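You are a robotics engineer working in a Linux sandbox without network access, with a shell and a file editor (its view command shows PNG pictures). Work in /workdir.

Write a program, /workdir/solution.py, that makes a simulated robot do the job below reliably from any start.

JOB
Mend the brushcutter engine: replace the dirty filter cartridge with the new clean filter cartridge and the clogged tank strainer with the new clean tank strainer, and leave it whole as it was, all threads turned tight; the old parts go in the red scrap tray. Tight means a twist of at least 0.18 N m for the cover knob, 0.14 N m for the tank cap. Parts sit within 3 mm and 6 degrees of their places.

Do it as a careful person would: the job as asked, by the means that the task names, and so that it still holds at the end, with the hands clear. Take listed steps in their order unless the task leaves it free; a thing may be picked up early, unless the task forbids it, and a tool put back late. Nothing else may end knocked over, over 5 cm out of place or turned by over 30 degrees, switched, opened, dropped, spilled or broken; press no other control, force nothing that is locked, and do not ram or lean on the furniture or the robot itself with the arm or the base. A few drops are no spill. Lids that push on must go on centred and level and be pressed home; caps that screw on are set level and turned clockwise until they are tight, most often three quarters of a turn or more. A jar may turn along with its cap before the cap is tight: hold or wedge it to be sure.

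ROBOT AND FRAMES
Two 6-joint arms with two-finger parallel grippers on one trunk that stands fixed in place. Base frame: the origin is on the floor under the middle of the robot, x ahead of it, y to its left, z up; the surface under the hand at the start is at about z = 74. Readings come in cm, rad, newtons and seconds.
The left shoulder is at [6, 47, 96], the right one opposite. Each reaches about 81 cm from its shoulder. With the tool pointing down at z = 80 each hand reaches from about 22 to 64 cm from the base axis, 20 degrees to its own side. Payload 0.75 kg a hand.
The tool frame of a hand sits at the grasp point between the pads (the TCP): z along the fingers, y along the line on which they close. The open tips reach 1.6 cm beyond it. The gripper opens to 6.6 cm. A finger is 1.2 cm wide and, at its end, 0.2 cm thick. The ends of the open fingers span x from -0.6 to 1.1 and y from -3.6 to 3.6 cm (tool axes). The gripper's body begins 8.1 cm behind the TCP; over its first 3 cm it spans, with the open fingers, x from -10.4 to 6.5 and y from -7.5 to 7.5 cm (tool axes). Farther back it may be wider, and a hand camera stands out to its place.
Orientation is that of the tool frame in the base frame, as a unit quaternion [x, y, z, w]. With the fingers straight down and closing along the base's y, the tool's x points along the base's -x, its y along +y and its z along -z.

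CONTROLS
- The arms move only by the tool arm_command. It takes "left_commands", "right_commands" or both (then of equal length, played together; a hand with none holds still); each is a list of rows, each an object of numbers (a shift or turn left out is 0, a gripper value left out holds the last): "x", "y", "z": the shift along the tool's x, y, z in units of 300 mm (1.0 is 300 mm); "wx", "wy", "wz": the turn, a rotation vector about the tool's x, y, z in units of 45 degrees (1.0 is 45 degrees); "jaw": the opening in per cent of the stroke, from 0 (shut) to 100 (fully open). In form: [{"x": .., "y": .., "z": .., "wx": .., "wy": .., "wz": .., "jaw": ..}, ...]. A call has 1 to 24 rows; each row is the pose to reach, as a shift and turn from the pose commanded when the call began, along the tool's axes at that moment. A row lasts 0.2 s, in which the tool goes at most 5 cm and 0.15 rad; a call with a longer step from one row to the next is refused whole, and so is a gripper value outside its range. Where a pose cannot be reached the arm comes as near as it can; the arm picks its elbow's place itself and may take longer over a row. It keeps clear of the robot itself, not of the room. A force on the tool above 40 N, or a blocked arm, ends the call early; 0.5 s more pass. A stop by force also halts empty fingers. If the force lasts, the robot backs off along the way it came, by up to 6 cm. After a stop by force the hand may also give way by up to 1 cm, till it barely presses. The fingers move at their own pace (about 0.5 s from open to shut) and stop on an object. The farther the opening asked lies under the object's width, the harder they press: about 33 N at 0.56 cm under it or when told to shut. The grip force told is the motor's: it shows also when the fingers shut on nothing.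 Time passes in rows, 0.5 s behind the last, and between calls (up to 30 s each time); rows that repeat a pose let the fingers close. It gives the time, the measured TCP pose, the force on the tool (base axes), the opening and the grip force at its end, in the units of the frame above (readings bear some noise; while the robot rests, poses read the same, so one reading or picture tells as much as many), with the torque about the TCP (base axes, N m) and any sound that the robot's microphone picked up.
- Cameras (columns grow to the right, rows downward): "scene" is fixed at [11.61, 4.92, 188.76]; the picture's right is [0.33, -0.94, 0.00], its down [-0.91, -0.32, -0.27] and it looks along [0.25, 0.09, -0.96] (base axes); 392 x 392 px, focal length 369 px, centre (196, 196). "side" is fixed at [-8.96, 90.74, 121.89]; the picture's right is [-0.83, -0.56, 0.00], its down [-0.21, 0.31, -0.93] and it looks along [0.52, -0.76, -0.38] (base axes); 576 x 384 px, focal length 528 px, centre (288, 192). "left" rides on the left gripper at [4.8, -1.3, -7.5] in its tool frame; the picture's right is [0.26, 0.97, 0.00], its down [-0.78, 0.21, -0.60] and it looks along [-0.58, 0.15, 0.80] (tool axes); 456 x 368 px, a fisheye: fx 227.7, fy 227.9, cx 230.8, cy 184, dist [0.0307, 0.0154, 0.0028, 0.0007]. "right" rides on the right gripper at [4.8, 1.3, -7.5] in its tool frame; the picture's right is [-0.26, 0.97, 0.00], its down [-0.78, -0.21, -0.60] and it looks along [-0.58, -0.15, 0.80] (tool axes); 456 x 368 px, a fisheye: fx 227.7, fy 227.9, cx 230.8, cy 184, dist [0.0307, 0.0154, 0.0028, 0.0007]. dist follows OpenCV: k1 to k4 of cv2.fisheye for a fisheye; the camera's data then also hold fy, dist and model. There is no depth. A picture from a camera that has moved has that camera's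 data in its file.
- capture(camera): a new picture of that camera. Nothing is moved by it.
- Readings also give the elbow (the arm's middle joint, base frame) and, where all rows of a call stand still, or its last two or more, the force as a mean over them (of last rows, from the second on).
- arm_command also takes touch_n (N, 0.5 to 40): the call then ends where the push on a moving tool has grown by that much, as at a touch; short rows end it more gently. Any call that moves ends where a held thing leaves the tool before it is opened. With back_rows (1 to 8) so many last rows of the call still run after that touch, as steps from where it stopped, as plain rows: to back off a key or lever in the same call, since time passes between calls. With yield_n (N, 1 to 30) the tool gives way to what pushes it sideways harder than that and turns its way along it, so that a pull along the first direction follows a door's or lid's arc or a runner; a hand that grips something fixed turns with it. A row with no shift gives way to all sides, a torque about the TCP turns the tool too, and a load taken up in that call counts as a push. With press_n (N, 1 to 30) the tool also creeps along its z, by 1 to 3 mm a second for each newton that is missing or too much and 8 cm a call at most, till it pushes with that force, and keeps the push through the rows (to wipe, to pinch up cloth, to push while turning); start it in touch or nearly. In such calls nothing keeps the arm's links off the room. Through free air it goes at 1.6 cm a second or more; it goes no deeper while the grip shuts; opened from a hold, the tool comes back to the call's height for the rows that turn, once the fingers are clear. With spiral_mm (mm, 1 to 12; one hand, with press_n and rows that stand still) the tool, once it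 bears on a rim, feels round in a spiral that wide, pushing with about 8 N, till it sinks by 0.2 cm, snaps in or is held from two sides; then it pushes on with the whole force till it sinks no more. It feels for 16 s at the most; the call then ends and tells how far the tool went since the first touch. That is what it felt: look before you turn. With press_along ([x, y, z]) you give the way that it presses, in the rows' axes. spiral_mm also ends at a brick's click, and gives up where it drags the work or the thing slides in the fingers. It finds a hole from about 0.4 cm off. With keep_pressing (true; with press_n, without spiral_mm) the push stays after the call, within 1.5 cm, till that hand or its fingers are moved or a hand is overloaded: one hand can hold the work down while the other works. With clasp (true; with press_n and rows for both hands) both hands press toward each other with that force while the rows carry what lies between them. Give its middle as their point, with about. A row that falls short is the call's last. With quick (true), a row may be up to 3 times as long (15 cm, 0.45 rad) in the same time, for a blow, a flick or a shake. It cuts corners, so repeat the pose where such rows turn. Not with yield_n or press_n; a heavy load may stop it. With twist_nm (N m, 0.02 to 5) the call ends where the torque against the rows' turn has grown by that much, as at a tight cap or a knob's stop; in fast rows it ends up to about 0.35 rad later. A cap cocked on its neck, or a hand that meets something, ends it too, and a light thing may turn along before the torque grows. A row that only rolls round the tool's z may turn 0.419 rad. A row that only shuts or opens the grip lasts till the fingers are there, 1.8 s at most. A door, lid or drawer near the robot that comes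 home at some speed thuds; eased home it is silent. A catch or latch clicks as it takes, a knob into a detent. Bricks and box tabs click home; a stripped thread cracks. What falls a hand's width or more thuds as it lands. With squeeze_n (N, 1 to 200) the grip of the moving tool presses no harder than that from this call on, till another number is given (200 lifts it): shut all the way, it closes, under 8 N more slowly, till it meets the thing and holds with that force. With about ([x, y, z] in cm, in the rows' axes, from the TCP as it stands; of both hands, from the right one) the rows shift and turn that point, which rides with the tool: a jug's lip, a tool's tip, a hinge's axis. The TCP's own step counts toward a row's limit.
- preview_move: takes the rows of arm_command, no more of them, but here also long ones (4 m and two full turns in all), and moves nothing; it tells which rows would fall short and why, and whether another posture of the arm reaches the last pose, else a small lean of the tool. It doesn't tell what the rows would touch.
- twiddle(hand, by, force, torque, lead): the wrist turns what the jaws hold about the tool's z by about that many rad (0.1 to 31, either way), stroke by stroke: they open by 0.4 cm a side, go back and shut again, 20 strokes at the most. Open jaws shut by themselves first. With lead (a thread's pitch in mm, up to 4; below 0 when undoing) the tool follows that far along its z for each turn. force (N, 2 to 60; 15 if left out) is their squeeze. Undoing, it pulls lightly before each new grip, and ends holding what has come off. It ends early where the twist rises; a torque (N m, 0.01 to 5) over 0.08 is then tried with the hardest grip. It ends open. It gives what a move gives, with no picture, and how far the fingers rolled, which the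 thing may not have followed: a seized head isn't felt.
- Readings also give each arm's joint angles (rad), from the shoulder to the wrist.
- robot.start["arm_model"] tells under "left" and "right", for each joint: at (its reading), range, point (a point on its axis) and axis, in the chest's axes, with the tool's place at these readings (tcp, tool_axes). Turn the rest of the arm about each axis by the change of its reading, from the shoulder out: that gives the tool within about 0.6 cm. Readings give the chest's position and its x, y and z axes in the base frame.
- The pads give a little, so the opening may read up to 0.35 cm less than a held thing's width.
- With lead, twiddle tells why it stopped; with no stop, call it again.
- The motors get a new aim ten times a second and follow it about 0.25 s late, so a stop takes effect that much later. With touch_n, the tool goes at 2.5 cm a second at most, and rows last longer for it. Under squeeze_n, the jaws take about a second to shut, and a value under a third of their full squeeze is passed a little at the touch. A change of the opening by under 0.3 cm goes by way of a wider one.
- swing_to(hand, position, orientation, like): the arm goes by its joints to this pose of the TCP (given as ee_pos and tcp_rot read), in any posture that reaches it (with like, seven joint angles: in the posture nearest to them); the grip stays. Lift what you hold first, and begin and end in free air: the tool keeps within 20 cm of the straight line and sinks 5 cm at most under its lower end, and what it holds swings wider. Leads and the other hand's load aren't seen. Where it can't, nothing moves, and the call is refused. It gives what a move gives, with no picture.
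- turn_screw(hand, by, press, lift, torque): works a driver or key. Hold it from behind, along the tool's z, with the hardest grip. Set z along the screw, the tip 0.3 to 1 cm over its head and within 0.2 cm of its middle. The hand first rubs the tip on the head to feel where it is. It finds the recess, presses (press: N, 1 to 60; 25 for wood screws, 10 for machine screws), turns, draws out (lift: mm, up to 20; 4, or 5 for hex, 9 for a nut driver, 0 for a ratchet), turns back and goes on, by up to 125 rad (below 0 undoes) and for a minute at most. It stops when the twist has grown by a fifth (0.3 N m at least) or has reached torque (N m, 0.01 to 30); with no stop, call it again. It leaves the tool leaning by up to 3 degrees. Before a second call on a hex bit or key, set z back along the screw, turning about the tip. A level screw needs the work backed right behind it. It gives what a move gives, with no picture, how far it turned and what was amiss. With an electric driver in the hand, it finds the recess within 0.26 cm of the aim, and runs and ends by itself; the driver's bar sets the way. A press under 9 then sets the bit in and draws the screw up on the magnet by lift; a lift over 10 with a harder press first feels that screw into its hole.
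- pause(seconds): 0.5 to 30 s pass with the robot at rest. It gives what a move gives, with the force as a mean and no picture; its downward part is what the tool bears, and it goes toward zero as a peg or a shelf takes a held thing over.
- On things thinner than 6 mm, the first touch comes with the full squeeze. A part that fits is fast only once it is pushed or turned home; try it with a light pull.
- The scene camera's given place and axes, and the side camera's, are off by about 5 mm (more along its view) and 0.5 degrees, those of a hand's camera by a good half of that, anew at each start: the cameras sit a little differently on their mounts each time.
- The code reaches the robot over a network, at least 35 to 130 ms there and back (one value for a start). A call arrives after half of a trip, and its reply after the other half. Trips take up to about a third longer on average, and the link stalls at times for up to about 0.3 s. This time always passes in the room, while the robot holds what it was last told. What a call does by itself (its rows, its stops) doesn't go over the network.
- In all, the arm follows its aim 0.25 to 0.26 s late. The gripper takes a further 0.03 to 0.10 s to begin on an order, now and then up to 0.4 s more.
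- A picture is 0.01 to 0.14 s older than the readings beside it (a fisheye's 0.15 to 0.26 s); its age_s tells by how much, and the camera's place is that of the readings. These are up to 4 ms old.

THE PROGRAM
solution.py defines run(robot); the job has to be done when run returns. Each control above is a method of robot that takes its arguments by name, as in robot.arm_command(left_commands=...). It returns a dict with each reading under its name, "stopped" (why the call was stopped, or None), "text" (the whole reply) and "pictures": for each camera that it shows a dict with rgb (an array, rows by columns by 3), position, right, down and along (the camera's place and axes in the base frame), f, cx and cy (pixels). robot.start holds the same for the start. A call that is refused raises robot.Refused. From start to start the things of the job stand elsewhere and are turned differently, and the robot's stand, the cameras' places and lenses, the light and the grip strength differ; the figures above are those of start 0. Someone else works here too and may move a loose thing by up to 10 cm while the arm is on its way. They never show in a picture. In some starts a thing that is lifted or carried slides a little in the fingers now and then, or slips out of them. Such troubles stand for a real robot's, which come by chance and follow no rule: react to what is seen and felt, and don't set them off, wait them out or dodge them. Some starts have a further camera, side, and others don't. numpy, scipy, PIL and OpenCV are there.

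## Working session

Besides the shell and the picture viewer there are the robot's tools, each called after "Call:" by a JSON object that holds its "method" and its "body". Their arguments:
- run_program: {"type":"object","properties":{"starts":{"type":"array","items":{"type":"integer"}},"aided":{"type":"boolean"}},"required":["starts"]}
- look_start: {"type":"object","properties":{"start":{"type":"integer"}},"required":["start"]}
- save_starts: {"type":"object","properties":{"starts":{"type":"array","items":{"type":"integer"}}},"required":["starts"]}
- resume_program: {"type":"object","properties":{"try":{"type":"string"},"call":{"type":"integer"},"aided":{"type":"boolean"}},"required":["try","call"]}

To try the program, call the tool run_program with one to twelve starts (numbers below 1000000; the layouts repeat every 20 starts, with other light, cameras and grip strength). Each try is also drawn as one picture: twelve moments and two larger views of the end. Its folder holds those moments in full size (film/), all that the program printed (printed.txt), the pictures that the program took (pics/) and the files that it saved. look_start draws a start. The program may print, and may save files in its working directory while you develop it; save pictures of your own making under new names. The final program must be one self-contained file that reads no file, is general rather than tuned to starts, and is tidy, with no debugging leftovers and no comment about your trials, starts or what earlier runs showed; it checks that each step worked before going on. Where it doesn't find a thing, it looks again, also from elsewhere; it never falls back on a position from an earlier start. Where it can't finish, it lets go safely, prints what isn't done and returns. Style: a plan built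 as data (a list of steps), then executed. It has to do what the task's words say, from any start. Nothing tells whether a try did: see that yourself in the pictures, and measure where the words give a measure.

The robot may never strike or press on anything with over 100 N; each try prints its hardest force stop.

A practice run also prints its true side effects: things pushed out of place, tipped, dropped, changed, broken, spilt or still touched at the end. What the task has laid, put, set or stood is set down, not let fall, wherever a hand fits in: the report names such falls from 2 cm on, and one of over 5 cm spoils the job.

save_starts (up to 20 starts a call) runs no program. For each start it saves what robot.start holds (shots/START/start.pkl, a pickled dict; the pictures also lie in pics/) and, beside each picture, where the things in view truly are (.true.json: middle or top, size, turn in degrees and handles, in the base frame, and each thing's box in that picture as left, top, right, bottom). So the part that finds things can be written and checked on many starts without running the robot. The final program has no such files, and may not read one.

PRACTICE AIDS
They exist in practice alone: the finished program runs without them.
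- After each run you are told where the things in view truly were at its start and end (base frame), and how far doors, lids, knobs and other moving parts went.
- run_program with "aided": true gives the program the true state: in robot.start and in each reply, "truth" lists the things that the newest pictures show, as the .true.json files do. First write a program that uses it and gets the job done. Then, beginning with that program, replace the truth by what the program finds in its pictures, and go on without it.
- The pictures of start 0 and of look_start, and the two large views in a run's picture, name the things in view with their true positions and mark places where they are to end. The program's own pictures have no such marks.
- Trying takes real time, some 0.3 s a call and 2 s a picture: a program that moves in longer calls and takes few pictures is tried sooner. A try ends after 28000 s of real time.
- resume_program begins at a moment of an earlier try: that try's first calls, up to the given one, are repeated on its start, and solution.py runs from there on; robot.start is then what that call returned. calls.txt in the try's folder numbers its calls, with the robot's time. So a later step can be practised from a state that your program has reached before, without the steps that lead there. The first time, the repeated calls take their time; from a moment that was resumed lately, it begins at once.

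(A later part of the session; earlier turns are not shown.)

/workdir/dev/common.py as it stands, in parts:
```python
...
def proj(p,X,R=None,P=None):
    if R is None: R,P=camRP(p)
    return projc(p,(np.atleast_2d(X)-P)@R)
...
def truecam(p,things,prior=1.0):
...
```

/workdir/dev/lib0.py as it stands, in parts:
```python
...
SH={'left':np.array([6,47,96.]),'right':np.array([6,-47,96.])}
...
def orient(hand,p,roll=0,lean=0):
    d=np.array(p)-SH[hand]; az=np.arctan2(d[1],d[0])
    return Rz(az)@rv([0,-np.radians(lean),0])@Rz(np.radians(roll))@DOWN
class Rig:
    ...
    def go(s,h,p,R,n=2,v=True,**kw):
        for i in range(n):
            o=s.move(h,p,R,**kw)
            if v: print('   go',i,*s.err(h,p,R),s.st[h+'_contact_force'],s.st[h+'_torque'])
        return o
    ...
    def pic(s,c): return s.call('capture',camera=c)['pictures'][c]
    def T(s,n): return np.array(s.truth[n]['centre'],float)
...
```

```bash
cd /workdir; ls runs/002_start0 runs/002_start0/pics; head -c 7500 runs/002_start0/printed.txt; head -8 runs/002_start0/calls.txt
```

```text
runs/002_start0:
calls.txt
film
film.png
log.pkl
pics
printed.txt
solution.py

runs/002_start0/pics:
000_left.json
000_left.png
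000_right.json
000_right.png
000_scene.json
000_scene.png
000_side.json
000_side.png
008_left.json
008_left.png
014_left.json
014_left.png
016_left.json
016_left.png
018_left.json
018_left.png
026_left.json
026_left.png
032_left.json
032_left.png
037_left.json
037_left.png
096_left.json
096_left.png
100_left.json
100_left.png
106_left.json
106_left.png
110_right.json
110_right.png
113_right.json
113_right.png
117_right.json
117_right.png
118_scene.json
118_scene.png
   go 0 [ 0.03  0.25 -0.07] [0.23 0.43 0.07] [3.9, 2.0, 0.6] [-0.05, 0.08, -0.05]
   go 1 [0.02 0.   0.  ] [-0.03  0.11  0.07] [3.9, 2.9, 1.5] [-0.02, 0.11, -0.01]
t: 3.1
left_ee_pos: [28.18, 21.37, 113.13]
left_tcp_rot: [0.001, 1.0, 0.004, -0.004]
left_contact_force: [-0.6, -0.1, 0.7]
left_torque: [0.09, 0.11, -0.03]
left_grip_width: 6.58
left_finger_force: 0.0
left_joint angles: [0.857, -0.033, 0.0, 1.37, 0.002, 1.817, 0.853]
left_elbow: [9.44, 43.2, 126.26]
right_ee_pos: [32.02, -30.0, 104.0]
right_tcp_rot: [-0.286, 0.958, 0.0, -0.001]
right_contact_force: [3.9, 2.9, 1.5]
right_torque: [-0.02, 0.11, -0.01]
right_grip_width: 6.6
right_finger_force: 0.0
right_joint angles: [0.578, -0.157, 0.0, 1.813, 0.002, 1.487, -0.003]
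right_elbow: [7.2, -46.18, 126.55]
right joints allow a turn about the tool's z of: [2.967, -2.967]
chest position: [0.01, -0.0, 96.0]
chest axes: [[1.0, 0.0, 0.0], [0.0, 1.0, 0.0], [0.0, 0.0, 1.0]] ['stopped', 'text', 't', 'left_ee_pos', 'left_tcp_rot', 'left_contact_force', 'left_torque', 'left_grip_width', 'left_finger_force', 'left_joint angles', 'left_elbow', 'right_ee_pos', 'right_tcp_rot', 'right_contact_force', 'right_torque', 'right_grip_width', 'right_finger_force', 'right_joint angles', 'right_elbow', "right joints allow a turn about the tool's z of", 'chest position', 'chest axes', 'truth', 'pictures']
   go 0 [ 0.08 -0.02  0.37] [-0.45 -0.19  0.33] [0.8, -0.4, 1.9] [0.12, 0.05, -0.01]
   go 1 [0.05 0.07 0.01] [-0.04 -0.11  0.08] [1.2, -0.7, 2.1] [0.02, 0.14, 0.01]
   go 2 [-0.03  0.09 -0.26] [ 0.49  0.29 -0.13] [-1.8, 1.8, -0.3] [-0.06, -0.05, -0.05]
   go 3 [-0.08 -0.08 -0.28] [ 0.3   0.12 -0.28] [1.5, -0.3, 0.2] [0.1, 0.09, 0.03]
taken ['stopped', 'text', 'taken', 'truth', 'pictures']
   go 0 [ 0.17 -0.39  0.65] [-0.24 -0.27 -0.13] [0.2, -0.8, 2.2] [0.08, 0.05, -0.08]
   go 1 [-0.1   0.05 -0.16] [-0.04 -0.11 -0.03] [1.0, -1.2, 1.5] [0.09, 0.02, -0.02]
   go 2 [-0.04  0.11 -0.17] [0.   0.   0.08] [0.0, 0.0, 0.1] [-0.01, -0.02, -0.01]
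   go 3 [-0.11  0.18 -0.16] [0.19 0.17 0.08] [-1.6, 1.6, 0.6] [-0.06, -0.1, 0.01]
   go 0 [-0.08  0.19 -0.13] [0.19 0.17 0.08] [-1.8, 1.9, 0.6] [0.01, 0.07, -0.01]
   go 0 [0.03 0.02 0.02] [ 0.    0.   -0.08] [-1.4, 3.1, -0.2] [-0.07, -0.06, -0.01]
   go 1 [0.05 0.01 0.03] [ 0.    0.   -0.08] [-3.2, 2.8, -2.1] [-0.08, -0.07, 0.0]
   go 2 [ 0.04 -0.03  0.04] [0.   0.   0.03] [-2.0, 1.6, 0.1] [0.03, 0.01, 0.02]
   go 0 [ 0.03 -0.11  0.06] [-0.19 -0.17  0.33] [1.4, 0.5, 0.5] [0.09, 0.02, -0.03]
   go 0 [ 0.02 -0.09  0.04] [-0.11 -0.04  0.18] [-2.3, 1.6, -0.1] [-0.15, -0.07, 0.04]
   go 1 [ 0.02 -0.09  0.04] [0.   0.   0.13] [-0.3, 0.6, -0.4] [-0.09, -0.02, 0.03]
   go 2 [ 0.04 -0.06  0.03] [ 0.04 -0.11 -0.08] [0.7, 0.2, 1.0] [0.02, 0.06, 0.03]
   go 0 [-0.08  0.05 -0.17] [ 0.15  0.06 -0.54] [1.1, -1.3, 0.8] [0.1, 0.07, 0.03]
   go 1 [-0.08  0.06 -0.17] [ 0.15  0.06 -0.39] [0.6, 0.1, -0.1] [-0.01, -0.07, -0.03]
   go 2 [-0.15  0.09 -0.17] [ 0.24  0.27 -0.03] [0.9, 0.3, -0.5] [0.07, -0.03, -0.01]
small steps
x 1 [ 0.16 -0.    0.17] [-0.02  0.26  0.03] [3.6, -2.5, -0.2]
x 1 [0.4  0.01 0.36] [0.01 0.62 0.03] [4.4, -4.0, -0.9]
x 1 [ 0.57 -0.    0.36] [0.01 0.62 0.03] [3.5, -4.3, -0.5]
x 1 [ 0.76 -0.02  0.32] [0.01 0.62 0.03] [4.1, -3.0, -0.1]
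x -1 [ 0.76 -0.01  0.31] [0.01 0.62 0.03] [2.4, -2.1, 0.4]
x -1 [ 0.75 -0.01  0.3 ] [-0.04  0.51  0.03] [-0.8, 1.3, -1.3]
x -1 [ 0.41 -0.    0.02] [0.   0.   0.03] [-2.6, 2.5, -0.6]
x -1 [ 0.14 -0.   -0.21] [-0.03 -0.36  0.03] [-3.5, 3.1, -2.0]
x -1 [ 0.01 -0.01 -0.18] [-0.03 -0.36  0.03] [-3.1, 3.1, -1.3]
x -1 [-0.18  0.01 -0.17] [ 0.02 -0.26 -0.08] [-2.8, 3.2, -1.1]
x -1 [-0.42  0.04 -0.28] [-0.03 -0.36 -0.08] [-3.0, 3.2, -0.1]
x -1 [-0.6   0.02 -0.21] [-0.03 -0.36 -0.08] [-3.4, 2.5, -1.4]
x 1 [-0.62  0.02 -0.21] [-0.03 -0.36 -0.08] [-0.5, 0.8, 0.2]
x 1 [-0.62  0.02 -0.21] [-0.03 -0.36 -0.08] [1.8, -2.0, 0.2]
x 1 [-0.35  0.04  0.04] [ 0.04  0.11 -0.08] [2.9, -3.1, 0.1]
x 1 [-0.11  0.01  0.32] [-0.04  0.51 -0.08] [4.2, -3.7, -0.5]
y 1 [-0.08  0.14  0.3 ] [ 0.03  0.36 -0.33] [2.8, -2.6, -0.3]
y 1 [-0.08  0.42  0.31] [ 0.07  0.47 -0.33] [3.6, -4.6, -0.6]
y 1 [-0.07  0.55  0.29] [ 0.07  0.47 -0.33] [3.4, -2.9, 0.0]
y 1 [-0.02  0.74  0.32] [ 0.07  0.47 -0.33] [4.8, -4.3, 0.0]
y -1 [-0.01  0.76  0.32] [ 0.07  0.47 -0.33] [3.5, -2.4, -1.4]
y -1 [-0.04  0.51  0.3 ] [ 0.07  0.47 -0.23] [3.3, -3.4, -0.1]
y -1 [-0.01  0.38  0.32] [ 0.07  0.47 -0.23] [3.0, -2.6, -0.1]
y -1 [-0.04  0.12  0.32] [ 0.07  0.47 -0.23] [3.1, -4.0, -1.0]
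y -1 [-0.01  0.01  0.31] [ 0.07  0.47 -0.23] [3.0, -2.2, 0.5]
y -1 [-0.01 -0.28  0.32] [ 0.07  0.47 -0.23] [3.4, -3.0, 0.0]
y -1 [-0.   -0.45  0.3 ] [ 0.07  0.47 -0.23] [2.1, -2.9, -0.8]
y -1 [ 0.02 -0.62  0.3 ] [ 0.07  0.47 -0.23] [2.7, -2.3, -0.4]
y 1 [ 0.03 -0.61  0.3 ] [ 0.07  0.47 -0.23] [2.0, -2.0, 0.2]
y 1 [ 0.01 -0.49  0.33] [ 0.13  0.32 -0.33] [2.9, -4.3, -0.3]
y 1 [ 0.05 -0.28  0.31] [ 0.13  0.32 -0.33] [1.1, -2.9, -0.6]
y 1 [ 0.02 -0.08  0.34] [ 0.13  0.32 -0.33] [1.1, -1.9, -1.1]
z 1 [ 0.   -0.03  0.33] [ 0.13  0.32 -0.33] [1.4, -0.8, 0.7]
z 1 [-0.09 -0.01  0.34] [ 0.11 -0.04 -0.33] [1.9, -1.3, 0.3]
z 1 [-0.22 -0.02  0.34] [ 0.08 -0.41 -0.33] [1.6, -2.0, 0.7]
z 1 [-0.24 -0.03  0.44] [ 0.1  -0.66 -0.33] [1.0, -1.6, 1.6]
z -1 [-0.23 -0.03  0.45] [ 0.04 -0.51 -0.33] [1.8, -1.7, 0.6]
z -1 [-0.08 -0.02  0.45] [ 0.06 -0.15 -0.33] [1.6, -1.8, -1.7]
z -1 [ 0.05 -0.01  0.42] [ 0.15  0.06 -0.33] [0.5, -0.2, -1.0]
z -1 [ 0.12 -0.01  0.41] [ 0.13  0.32 -0.33] [0.6, -0.7, -2.0]
z -1 [0.23 0.   0.4 ] [ 0.16  0.68 -0.33] [-0.3, 0.4, -2.2]
z -1 [ 0.3  -0.01  0.35] [ 0.14  0.93 -0.33] [-0.1, 0.2, -2.3]
z -1 [ 0.36 -0.01  0.18] [ 0.08  1.08 -0.33] [0.2, -0.7, -2.7]
z -1 [ 0.33 -0.01  0.02] [ 0.08  1.08 -0.33] [0.5, -0.4, -3.1]
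z 1 [ 0.31 -0.01  0.  ] [ 0.08  1.08 -0.33] [1.5, -1.4, -1.6]
z 1 [ 0.2  -0.   -0.02] [ 0.16  0.68 -0.33] [0.4, -0.8, -0.9]
z 1 [ 0.06 -0.01 -0.03] [ 0.13  0.32 -0.33] [0.6, -1.1, -0.3]
z 1 [-0.04  0.   -0.01] [ 0.15  0.06 -0.33] [2.0, -1.9, 0.5]
   go 0 [-0.14  0.17 -0.89] [0.56 0.76 0.33] [-0.1, 0.1, -2.6] [-0.05, -0.06, -0.01]
   go 0 [ 0.05 -0.18  1.24] [-0.91 -0.54 -0.35] [-5.7, 2.2, -1.5] [0.02, -0.1, 0.01]
   go 1 [ 0.27 -0.19  0.33] [-0.64 -0.35 -0.01] [0.9, -0.2, 1.0] [-0.03, 0.14, 0.0]
   go 0 [ 0.01  0.18 -0.02] [ 0.34 -0.06  0.01] [0.1, -0.7, 1.3] [-0.03, 0.11, 0.04]
   go 1 [-0.05  0.13 -0.1 ] [ 0.32 -0.17 -0.12] [0.1, -0.5, 0.2] [0.07, 0.09, 0.0]
   go 0 [ 0.02 -0.25 -0.27] [-0.46  0.05  0.28] [4.1, -0.5, -0.5] [0.0, -0.12, -0.01]
   go 1 [-0.16  0.02 -0.11] [-0.07  0.35 -0.06] [2.7, -0.7, -1.4] [-0.08, -0.1, 0.05]
   go 0 [0.32 0.07 0.44] [ 0.05 -0.58 -0.17] [1.0, -0.6, 1.9] [-0.02, 0.12, 0.07]
   go 1 [0.04 0.02 0.  ] [ 0.06 -0.47  0.28] [0.3, 0.6, 2.1] [0.02, 0.14, -0.02]
   go 0 [-0.09 -0.29 -0.16] [-0.24 -0.16 -0.33] [-3.5, -6.7, -1.7] [0.1, -0.08, 0.05]
   go 1 [0.08 0.03 0.11] [ 0.05 -0.29  0.09] [-4.2, -6.9, -2.5] [0.1, -0.12, 0.03]
   go 0 [0.1 0.  0.1] [0.05 0.15 0.16] [-5.5, -6.7, -3.3] [0.09, -0.08, -0.01]
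   go 1 [0.06 0.04 0.09] [0.   0.   0.16] [-0.1, -0.7, 0.2] [-0.03, 0.13, -0.01]
   go 0 [ 0.03  0.01 -1.3 ] [-1.23  0.52 -0.2 ] [3.8, 4.8, -0.7] [-0.15, 0.02, 0.01]
   go 1 [-0.16  0.18 -0.09] [-0.01  0.18  0.37] [2.4, 4.1, -0.9] [0.08, -0.11, 0.04]
1 2.1 s arm_command
2 3.1 s arm_command
3 5.2 s arm_command
4 6.2 s arm_command
5 7.1 s arm_command
6 8.1 s arm_command
7 8.1 s capture
8 9.5 s arm_command
```

```bash
cd /workdir; cat > dev/sheet.py <<'E'
import sys,glob,cv2,numpy as np,os
def sheet(files,cols=4,k=1.0,out='tmp/a.png',crop=None):
    ims=[]
    for f in files:
        im=cv2.imread(f) if isinstance(f,str) else f
        if crop: im=im[crop[1]:crop[3],crop[0]:crop[2]]
        im=cv2.resize(im,None,fx=k,fy=k,interpolation=cv2.INTER_CUBIC if k>1 else cv2.INTER_AREA)
        if isinstance(f,str): cv2.putText(im,os.path.basename(f)[:-4],(5,15),0,0.5,(0,255,255),1)
        ims.append(im)
    H=max(i.shape[0] for i in ims); W=max(i.shape[1] for i in ims)
    cols=min(cols,len(ims)); rows=-(-len(ims)//cols); S=np.zeros((rows*H,cols*W,3),np.uint8)
    for n,i in enumerate(ims): S[n//cols*H:n//cols*H+i.shape[0],n%cols*W:n%cols*W+i.shape[1]]=i
    cv2.imwrite(out,S)
if __name__=='__main__':
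    sheet(sys.argv[3:],int(sys.argv[1]),float(sys.argv[2]))
E
python3 dev/sheet.py 4 1 $(ls runs/002_start0/pics/*t.png | tail -n +4)
```

```text
(no output)
```

View /workdir/tmp/a.png

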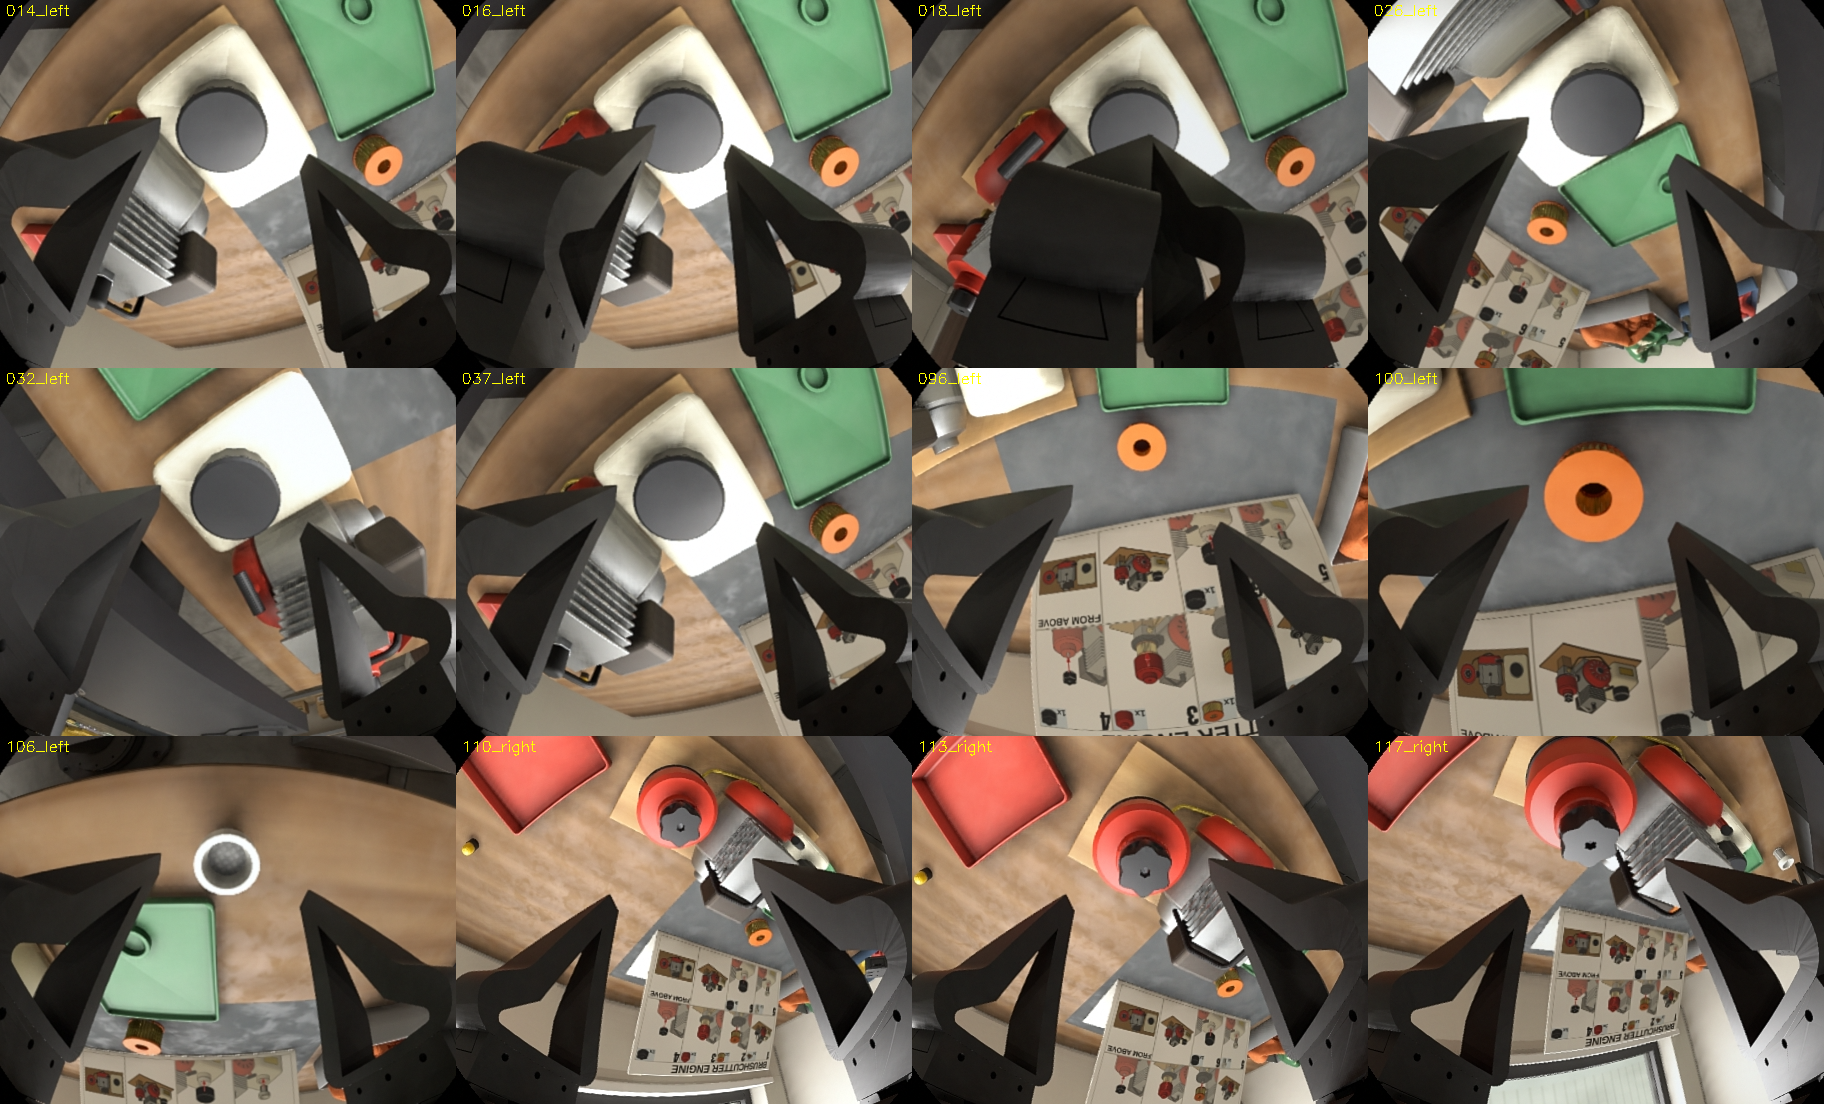

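```bash
cd /workdir; cat >> dev/common.py <<'E'
ROUND=('cartridge','strainer','cover','knob','cap','primer')
NC=16
def corners(t):
    s=np.array(t['size'])/2
    if any(k in t['name'] for k in ROUND):
        a=np.arange(NC)*2*np.pi/NC; c=np.array([[np.cos(b),np.sin(b),d] for b in a for d in(-1,1)])*s
    else: c=np.array([[a,b,d] for a in(-1,1) for b in(-1,1) for d in(-1,1)])*s
    return Rot.from_euler('z',t['yaw'],degrees=True).apply(c)+t['centre']
E
cat > tmp/t.py <<'E'
import sys; sys.path.insert(0,'dev')
from common import *
L=pickle.load(open('runs/002_start0/log.pkl','rb'))
k=0
for n,kw,o in L:
    for c,p in o['pictures'].items():
        th=[t for t in o['truth'] if 'box' in t]
        if n=='start': th=json.load(open(f'shots/0/pics/000_{c}.true.json'))['things']
        if k==4: print(o['truth'])
        k+=1
        th=[t for t in th if 'size' in t and 'box' in t]
        if not th: continue
        R,P,x,e,m=truecam(p,th)
        print(c,m,'rot',np.degrees(x[:3]),'pos',x[3:],'rms %.2f'%e)
        if k<4:
          for t in th:
            uv=proj(p,corners(t),R,P); print('    ',t['name'],np.r_[uv.min(0),uv.max(0)]-t['box'])
E
python3 tmp/t.py
```

```text
scene 8 rot [ 0.36 -0.49 -0.14] pos [-1.7   0.5   0.93] rms 2.93
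     brushcutter engine [ -6.   -18.42  14.87   1.38]
     clean filter cartridge [-5.83 -1.93  0.1   0.85]
     clean tank strainer [ 0.73 -0.26  1.96  1.43]
     filter cover [-0.91 -1.14  1.41  0.32]
     cover knob [-0.47 -0.17 -0.33  1.23]
     tank cap [ 0.49 -0.25  0.26  0.18]
     red scrap tray [ -1.95 -26.    -0.88   1.8 ]
     service parts tray [ -1.85 -17.06   2.44   1.37]
right 8 rot [ 1.66  3.27 -0.78] pos [ 0.52 -1.    0.76] rms 6.50
     brushcutter engine [-6.09 18.29 41.62 51.  ]
     clean filter cartridge [ 0.34  1.37 -3.04 -4.  ]
     clean tank strainer [-0.78 -4.7  18.74  0.87]
     filter cover [-0.5   0.65  3.42  4.89]
     cover knob [-0.13 -1.47 -0.31 -1.17]
     tank cap [ 6.28  8.99 -6.75 -7.93]
     red scrap tray [ 1.9   1.63 -0.09 -0.86]
     service parts tray [ 26.16  32.09 -25.03 -18.11]
left 8 rot [ 0.95 -1.09  0.97] pos [-0.69  0.38 -0.55] rms 3.24
     brushcutter engine [-36.11  14.3    4.13  37.41]
     clean filter cartridge [-0.97 -0.79 -0.54 -1.66]
     clean tank strainer [0.61 0.98 0.53 0.16]
     filter cover [-2.76  1.95 -2.84 -0.54]
     cover knob [ 1.52 -0.02  0.04 -2.47]
     tank cap [ 0.9   0.13 -0.18 -0.48]
     red scrap tray [ 3.22 10.45  0.64  7.87]
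     service parts tray [-1.12 -1.92 -0.67  0.57]
side 8 rot [ 0.08 -0.6   0.18] pos [-0.97  0.36  0.29] rms 4.10
[{'name': 'brushcutter engine', 'centre': [37.3, 7.6, 83.1], 'size': [31.0, 17.0, 18.3], 'yaw': -86.0, 'tilt': 0, 'foot_top_z': [74.0, 92.3]}, {'name': 'clean filter cartridge', 'centre': [50.4, 30.7, 75.7], 'size': [5.4, 5.4, 3.4], 'yaw': -38.0, 'tilt': 0, 'foot_top_z': [74.0, 77.4]}, {'name': 'clean tank strainer', 'centre': [25.0, 42.4, 76.1], 'size': [3.5, 3.5, 4.2], 'yaw': 33.0, 'tilt': 0, 'foot_top_z': [74.0, 78.2]}, {'name': 'filter cover', 'centre': [38.1, -2.4, 86.5], 'size': [7.3, 7.3, 6.1], 'yaw': -86.0, 'tilt': 0, 'foot_top_z': [83.5, 89.6]}, {'name': 'cover knob', 'centre': [38.1, -2.4, 90.5], 'size': [3.4, 3.4, 1.8], 'yaw': -86.0, 'tilt': 0, 'foot_top_z': [89.6, 91.4]}, {'name': 'tank cap', 'centre': [35.0, 18.0, 84.1], 'size': [5.2, 5.2, 3.0], 'yaw': -86.0, 'tilt': 0, 'foot_top_z': [82.6, 85.6]}, {'name': 'engine scrap', 'top': [44.4, -21.7, 74.4], 'size': [15.4, 17.4], 'yaw': -117.0}, {'name': 'service parts tray', 'centre': [37.5, 34.0, 74.6], 'size': [15.0, 17.0, 1.2], 'yaw': -90.0, 'tilt': 0, 'foot_top_z': [74.0, 75.2]}, {'name': 'red scrap tray', 'centre': [44.4, -21.7, 75.5], 'size': [16.0, 18.0, 3.0], 'yaw': -117.0, 'tilt': 0, 'foot_top_z': [74.0, 77.0]}, {'name': 'engine service leaflet', 'centre': [70.0, 34.3, 87.3], 'size': [42.0, 19.3, 26.5], 'yaw': -84.0, 'tilt': 0, 'foot_top_z': [74.0, 100.5]}, {'name': 'fuel primer', 'centre': [63.5, -27.8, 75.5], 'size': [2.2, 2.2, 3.1], 'yaw': -8.0, 'tilt': 0, 'foot_top_z': [74.0, 77.1]}]
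```

```bash
cd /workdir; cat >> dev/lib0.py <<'E'
def lean_for(hand,p,reach=57.0):
    for lean in range(0,60):
        R=orient(hand,p,0,lean)
        if np.linalg.norm(np.array(p)-20*R[:,2]-SH[hand])<=reach: return lean
    return 60
E
cat > dev/e2.py <<'E'
def main(g):
    def at(h,p,roll=0,lean=None,pic=True):
        p=np.array(p,float); lean=lean_for(h,p) if lean is None else max(lean,lean_for(h,p))
        g.go(h,p,orient(h,p,roll,lean),n=1,v=False,hold=2)
        if pic: g.pic(h)
    at('right',[32,-45,104],pic=False); at('left',[32,45,104]); g.pic('scene')
    cap=g.T('tank cap'); knob=g.T('cover knob'); car=g.T('clean filter cartridge'); st=g.T('clean tank strainer'); red=g.T('red scrap tray')
    L='left'
    at(L,st+[0,0,20],pic=False); at(L,st+[0,0,12]); at(L,st+[0,0,20],pic=False)
    at(L,car+[0,0,22]); at(L,car+[0,0,13]); at(L,car+[0,0,22],pic=False)
    at(L,cap+[0,0,16]);
    for r in (0,60,120,60,0,-60,-120,-60,0): at(L,cap+[0,0,9],r)
    at(L,cap+[3,3,9]); at(L,cap+[0,0,9]); at(L,cap+[-3,-1,9]); at(L,cap+[0,0,9]); at(L,cap+[0,0,5]); at(L,cap+[0,0,9]); at(L,cap+[0,0,9],0,25); at(L,cap+[0,0,16],0,pic=False)
    at(L,knob+[0,0,9]); at(L,knob+[0,0,5],0,35); at(L,knob+[0,0,9],60); at(L,[28,0,98]); at(L,[30,20,104]); at(L,[32,45,104])
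    L='right'
    at(L,red+[0,0,24]); at(L,red+[0,0,12]); at(L,red+[0,0,24],60); at(L,[32,-12,99]); at(L,[32,-12,99],90); at(L,[32,-12,99]); at(L,[32,-12,99],-90); at(L,[28,0,99])
    at(L,knob+[0,0,9]); at(L,knob+[0,0,5]); at(L,knob+[0,0,5],0,35); at(L,knob+[0,0,9],60); at(L,knob+[0,0,9],-60); at(L,knob+[0,0,9])
E
cat dev/lib0.py dev/e2.py > solution.py
```

```text
(no output)
```

Call:
{"method": "run_program", "body": {"starts": [0,1,2,8], "aided": true}}

```text
start 0: the program ran to its end; ended at 107 s after 88 calls; force stops 0; side effects: none; picture: runs/003_start0/film.png
truly, at the start (base frame, cm): brushcutter engine middle [37.3, 7.6, 83.1], turned -86.0 degrees; clean filter cartridge middle [50.4, 30.7, 75.7], turned -38.0 degrees; clean tank strainer middle [25.0, 42.4, 76.1], turned 33.0 degrees; filter cover middle [38.1, -2.4, 86.5], turned -86.0 degrees; cover knob middle [38.1, -2.4, 90.5], turned -86.0 degrees; tank cap middle [35.0, 18.0, 84.1], turned -86.0 degrees; engine scrap top [44.4, -21.7, 74.4], turned -117.0 degrees; red scrap tray middle [44.4, -21.7, 75.5], turned -117.0 degrees; service parts tray middle [37.5, 34.0, 74.6], turned -90.0 degrees
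truly, at the end (base frame, cm): brushcutter engine middle [37.3, 7.6, 83.1], turned -86.0 degrees; clean filter cartridge middle [50.4, 30.7, 75.7], turned -38.0 degrees; clean tank strainer middle [25.0, 42.4, 76.1], turned 33.0 degrees; filter cover middle [38.1, -2.4, 86.5], turned -86.0 degrees; cover knob middle [38.1, -2.4, 90.5], turned -86.0 degrees; tank cap middle [35.0, 18.0, 84.1], turned -86.0 degrees; engine scrap top [44.4, -21.7, 74.4], turned -117.0 degrees; red scrap tray middle [44.4, -21.7, 75.5], turned -117.0 degrees; service parts tray middle [37.5, 34.0, 74.6], turned -90.0 degrees; fuel primer middle [63.5, -27.8, 75.5], turned -8.0 degrees; orange t-shirt middle [58.1, 67.4, 77.6], its own corners (two of the hem, then the upper outer ends) [[50.3, 72.0, 74.6], [67.2, 72.7, 74.7], [63.3, 68.7, 74.6], [55.5, 66.8, 74.5]], the middle of its top edge [67.0, 63.9, 75.7], 18% lying open; engine service leaflet middle [70.0, 34.3, 87.3], turned -84.0 degrees

start 1: the program ran to its end; ended at 109 s after 88 calls; force stops 0; side effects: none; picture: runs/003_start1/film.png
truly, at the start (base frame, cm): brushcutter engine middle [43.4, 7.5, 83.1], turned -104.0 degrees; clean filter cartridge middle [30.7, 30.4, 75.7], turned 108.0 degrees; clean tank strainer middle [47.4, 35.8, 76.5], turned 97.0 degrees; filter cover middle [40.9, -2.2, 86.5], turned -104.0 degrees; cover knob middle [40.9, -2.2, 90.5], turned -104.0 degrees; tank cap middle [44.5, 18.0, 84.1], turned -104.0 degrees; engine scrap top [49.2, -24.8, 74.4], turned -84.0 degrees; red scrap tray middle [49.2, -24.8, 75.5], turned -84.0 degrees
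truly, at the end (base frame, cm): brushcutter engine middle [43.4, 7.5, 83.1], turned -104.0 degrees; clean filter cartridge middle [30.7, 30.4, 75.7], turned 108.0 degrees; clean tank strainer middle [47.4, 35.8, 76.5], turned 97.0 degrees; filter cover middle [40.9, -2.2, 86.5], turned -104.0 degrees; cover knob middle [40.9, -2.2, 90.5], turned -104.0 degrees; tank cap middle [44.5, 18.0, 84.1], turned -104.0 degrees; engine scrap top [49.2, -24.8, 74.4], turned -84.0 degrees; service parts tray middle [42.5, 34.0, 74.6], turned -90.0 degrees; red scrap tray middle [49.2, -24.8, 75.5], turned -84.0 degrees; fuel primer middle [68.5, -27.8, 75.5], turned -8.0 degrees

start 2: the program ran to its end; ended at 108 s after 88 calls; force stops 0; side effects: none; picture: runs/003_start2/film.png
truly, at the start (base frame, cm): brushcutter engine middle [47.1, 6.1, 83.1], turned -84.0 degrees; clean filter cartridge middle [31.3, 18.4, 75.7], turned 120.0 degrees; clean tank strainer middle [42.7, 43.2, 76.1], turned -178.0 degrees; filter cover middle [48.1, -3.9, 86.5], turned -84.0 degrees; cover knob middle [48.1, -3.9, 90.5], turned -84.0 degrees; tank cap middle [44.6, 16.4, 84.1], turned -84.0 degrees; engine scrap top [49.9, -23.3, 74.4], turned -64.0 degrees; service parts tray middle [44.9, 33.1, 74.6], turned -92.0 degrees; red scrap tray middle [49.9, -23.3, 75.5], turned -64.0 degrees
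truly, at the end (base frame, cm): brushcutter engine middle [47.1, 6.1, 83.1], turned -84.0 degrees; clean filter cartridge middle [31.3, 18.4, 75.7], turned 120.0 degrees; clean tank strainer middle [42.7, 43.2, 76.1], turned -178.0 degrees; filter cover middle [48.1, -3.9, 86.5], turned -84.0 degrees; cover knob middle [48.1, -3.9, 90.5], turned -84.0 degrees; tank cap middle [44.6, 16.4, 84.1], turned -84.0 degrees; engine scrap top [49.9, -23.3, 74.4], turned -64.0 degrees; red scrap tray middle [49.9, -23.3, 75.5], turned -64.0 degrees; service parts tray middle [44.9, 33.1, 74.6], turned -92.0 degrees; fuel primer middle [68.5, -27.8, 75.5], turned -8.0 degrees

start 8: the program crashed; ended at 5 s after 4 calls; force stops 0; side effects: none; picture: runs/003_start8/film.png
truly, at the start (base frame, cm): brushcutter engine middle [46.7, 11.8, 83.1], turned -60.0 degrees; clean filter cartridge middle [42.8, 34.9, 76.1], turned 143.0 degrees; clean tank strainer middle [58.6, 43.4, 76.1], turned -42.0 degrees; filter cover middle [51.6, 3.1, 86.5], turned -60.0 degrees; cover knob middle [51.6, 3.1, 90.5], turned -60.0 degrees; tank cap middle [40.2, 20.2, 84.1], turned -60.0 degrees; engine scrap top [56.6, -19.1, 74.4], turned -84.0 degrees; service parts tray middle [45.3, 39.0, 74.6], turned -91.0 degrees
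truly, at the end (base frame, cm): brushcutter engine middle [46.7, 11.8, 83.1], turned -60.0 degrees; clean filter cartridge middle [42.8, 34.9, 76.1], turned 143.0 degrees; clean tank strainer middle [58.6, 43.4, 76.1], turned -42.0 degrees; filter cover middle [51.6, 3.1, 86.5], turned -60.0 degrees; cover knob middle [51.6, 3.1, 90.5], turned -60.0 degrees; tank cap middle [40.2, 20.2, 84.1], turned -60.0 degrees; engine scrap top [56.6, -19.1, 74.4], turned -84.0 degrees; service parts tray middle [45.3, 39.0, 74.6], turned -91.0 degrees
Traceback (most recent call last):
  File "solution.py", line 51, in run
    try: main(g)
         ~~~~^^^
  File "solution.py", line 64, in main
    cap=g.T('tank cap'); knob=g.T('cover knob'); car=g.T('clean filter cartridge'); st=g.T('clean tank strainer'); red=g.T('red scrap tray')
                                                                                                                       ~~~^^^^^^^^^^^^^^^^^^
  File "solution.py", line 48, in T
    def T(s,n): return np.array(s.truth[n]['centre'],float)
                                ~~~~~~~^^^
KeyError: 'red scrap tray'
```

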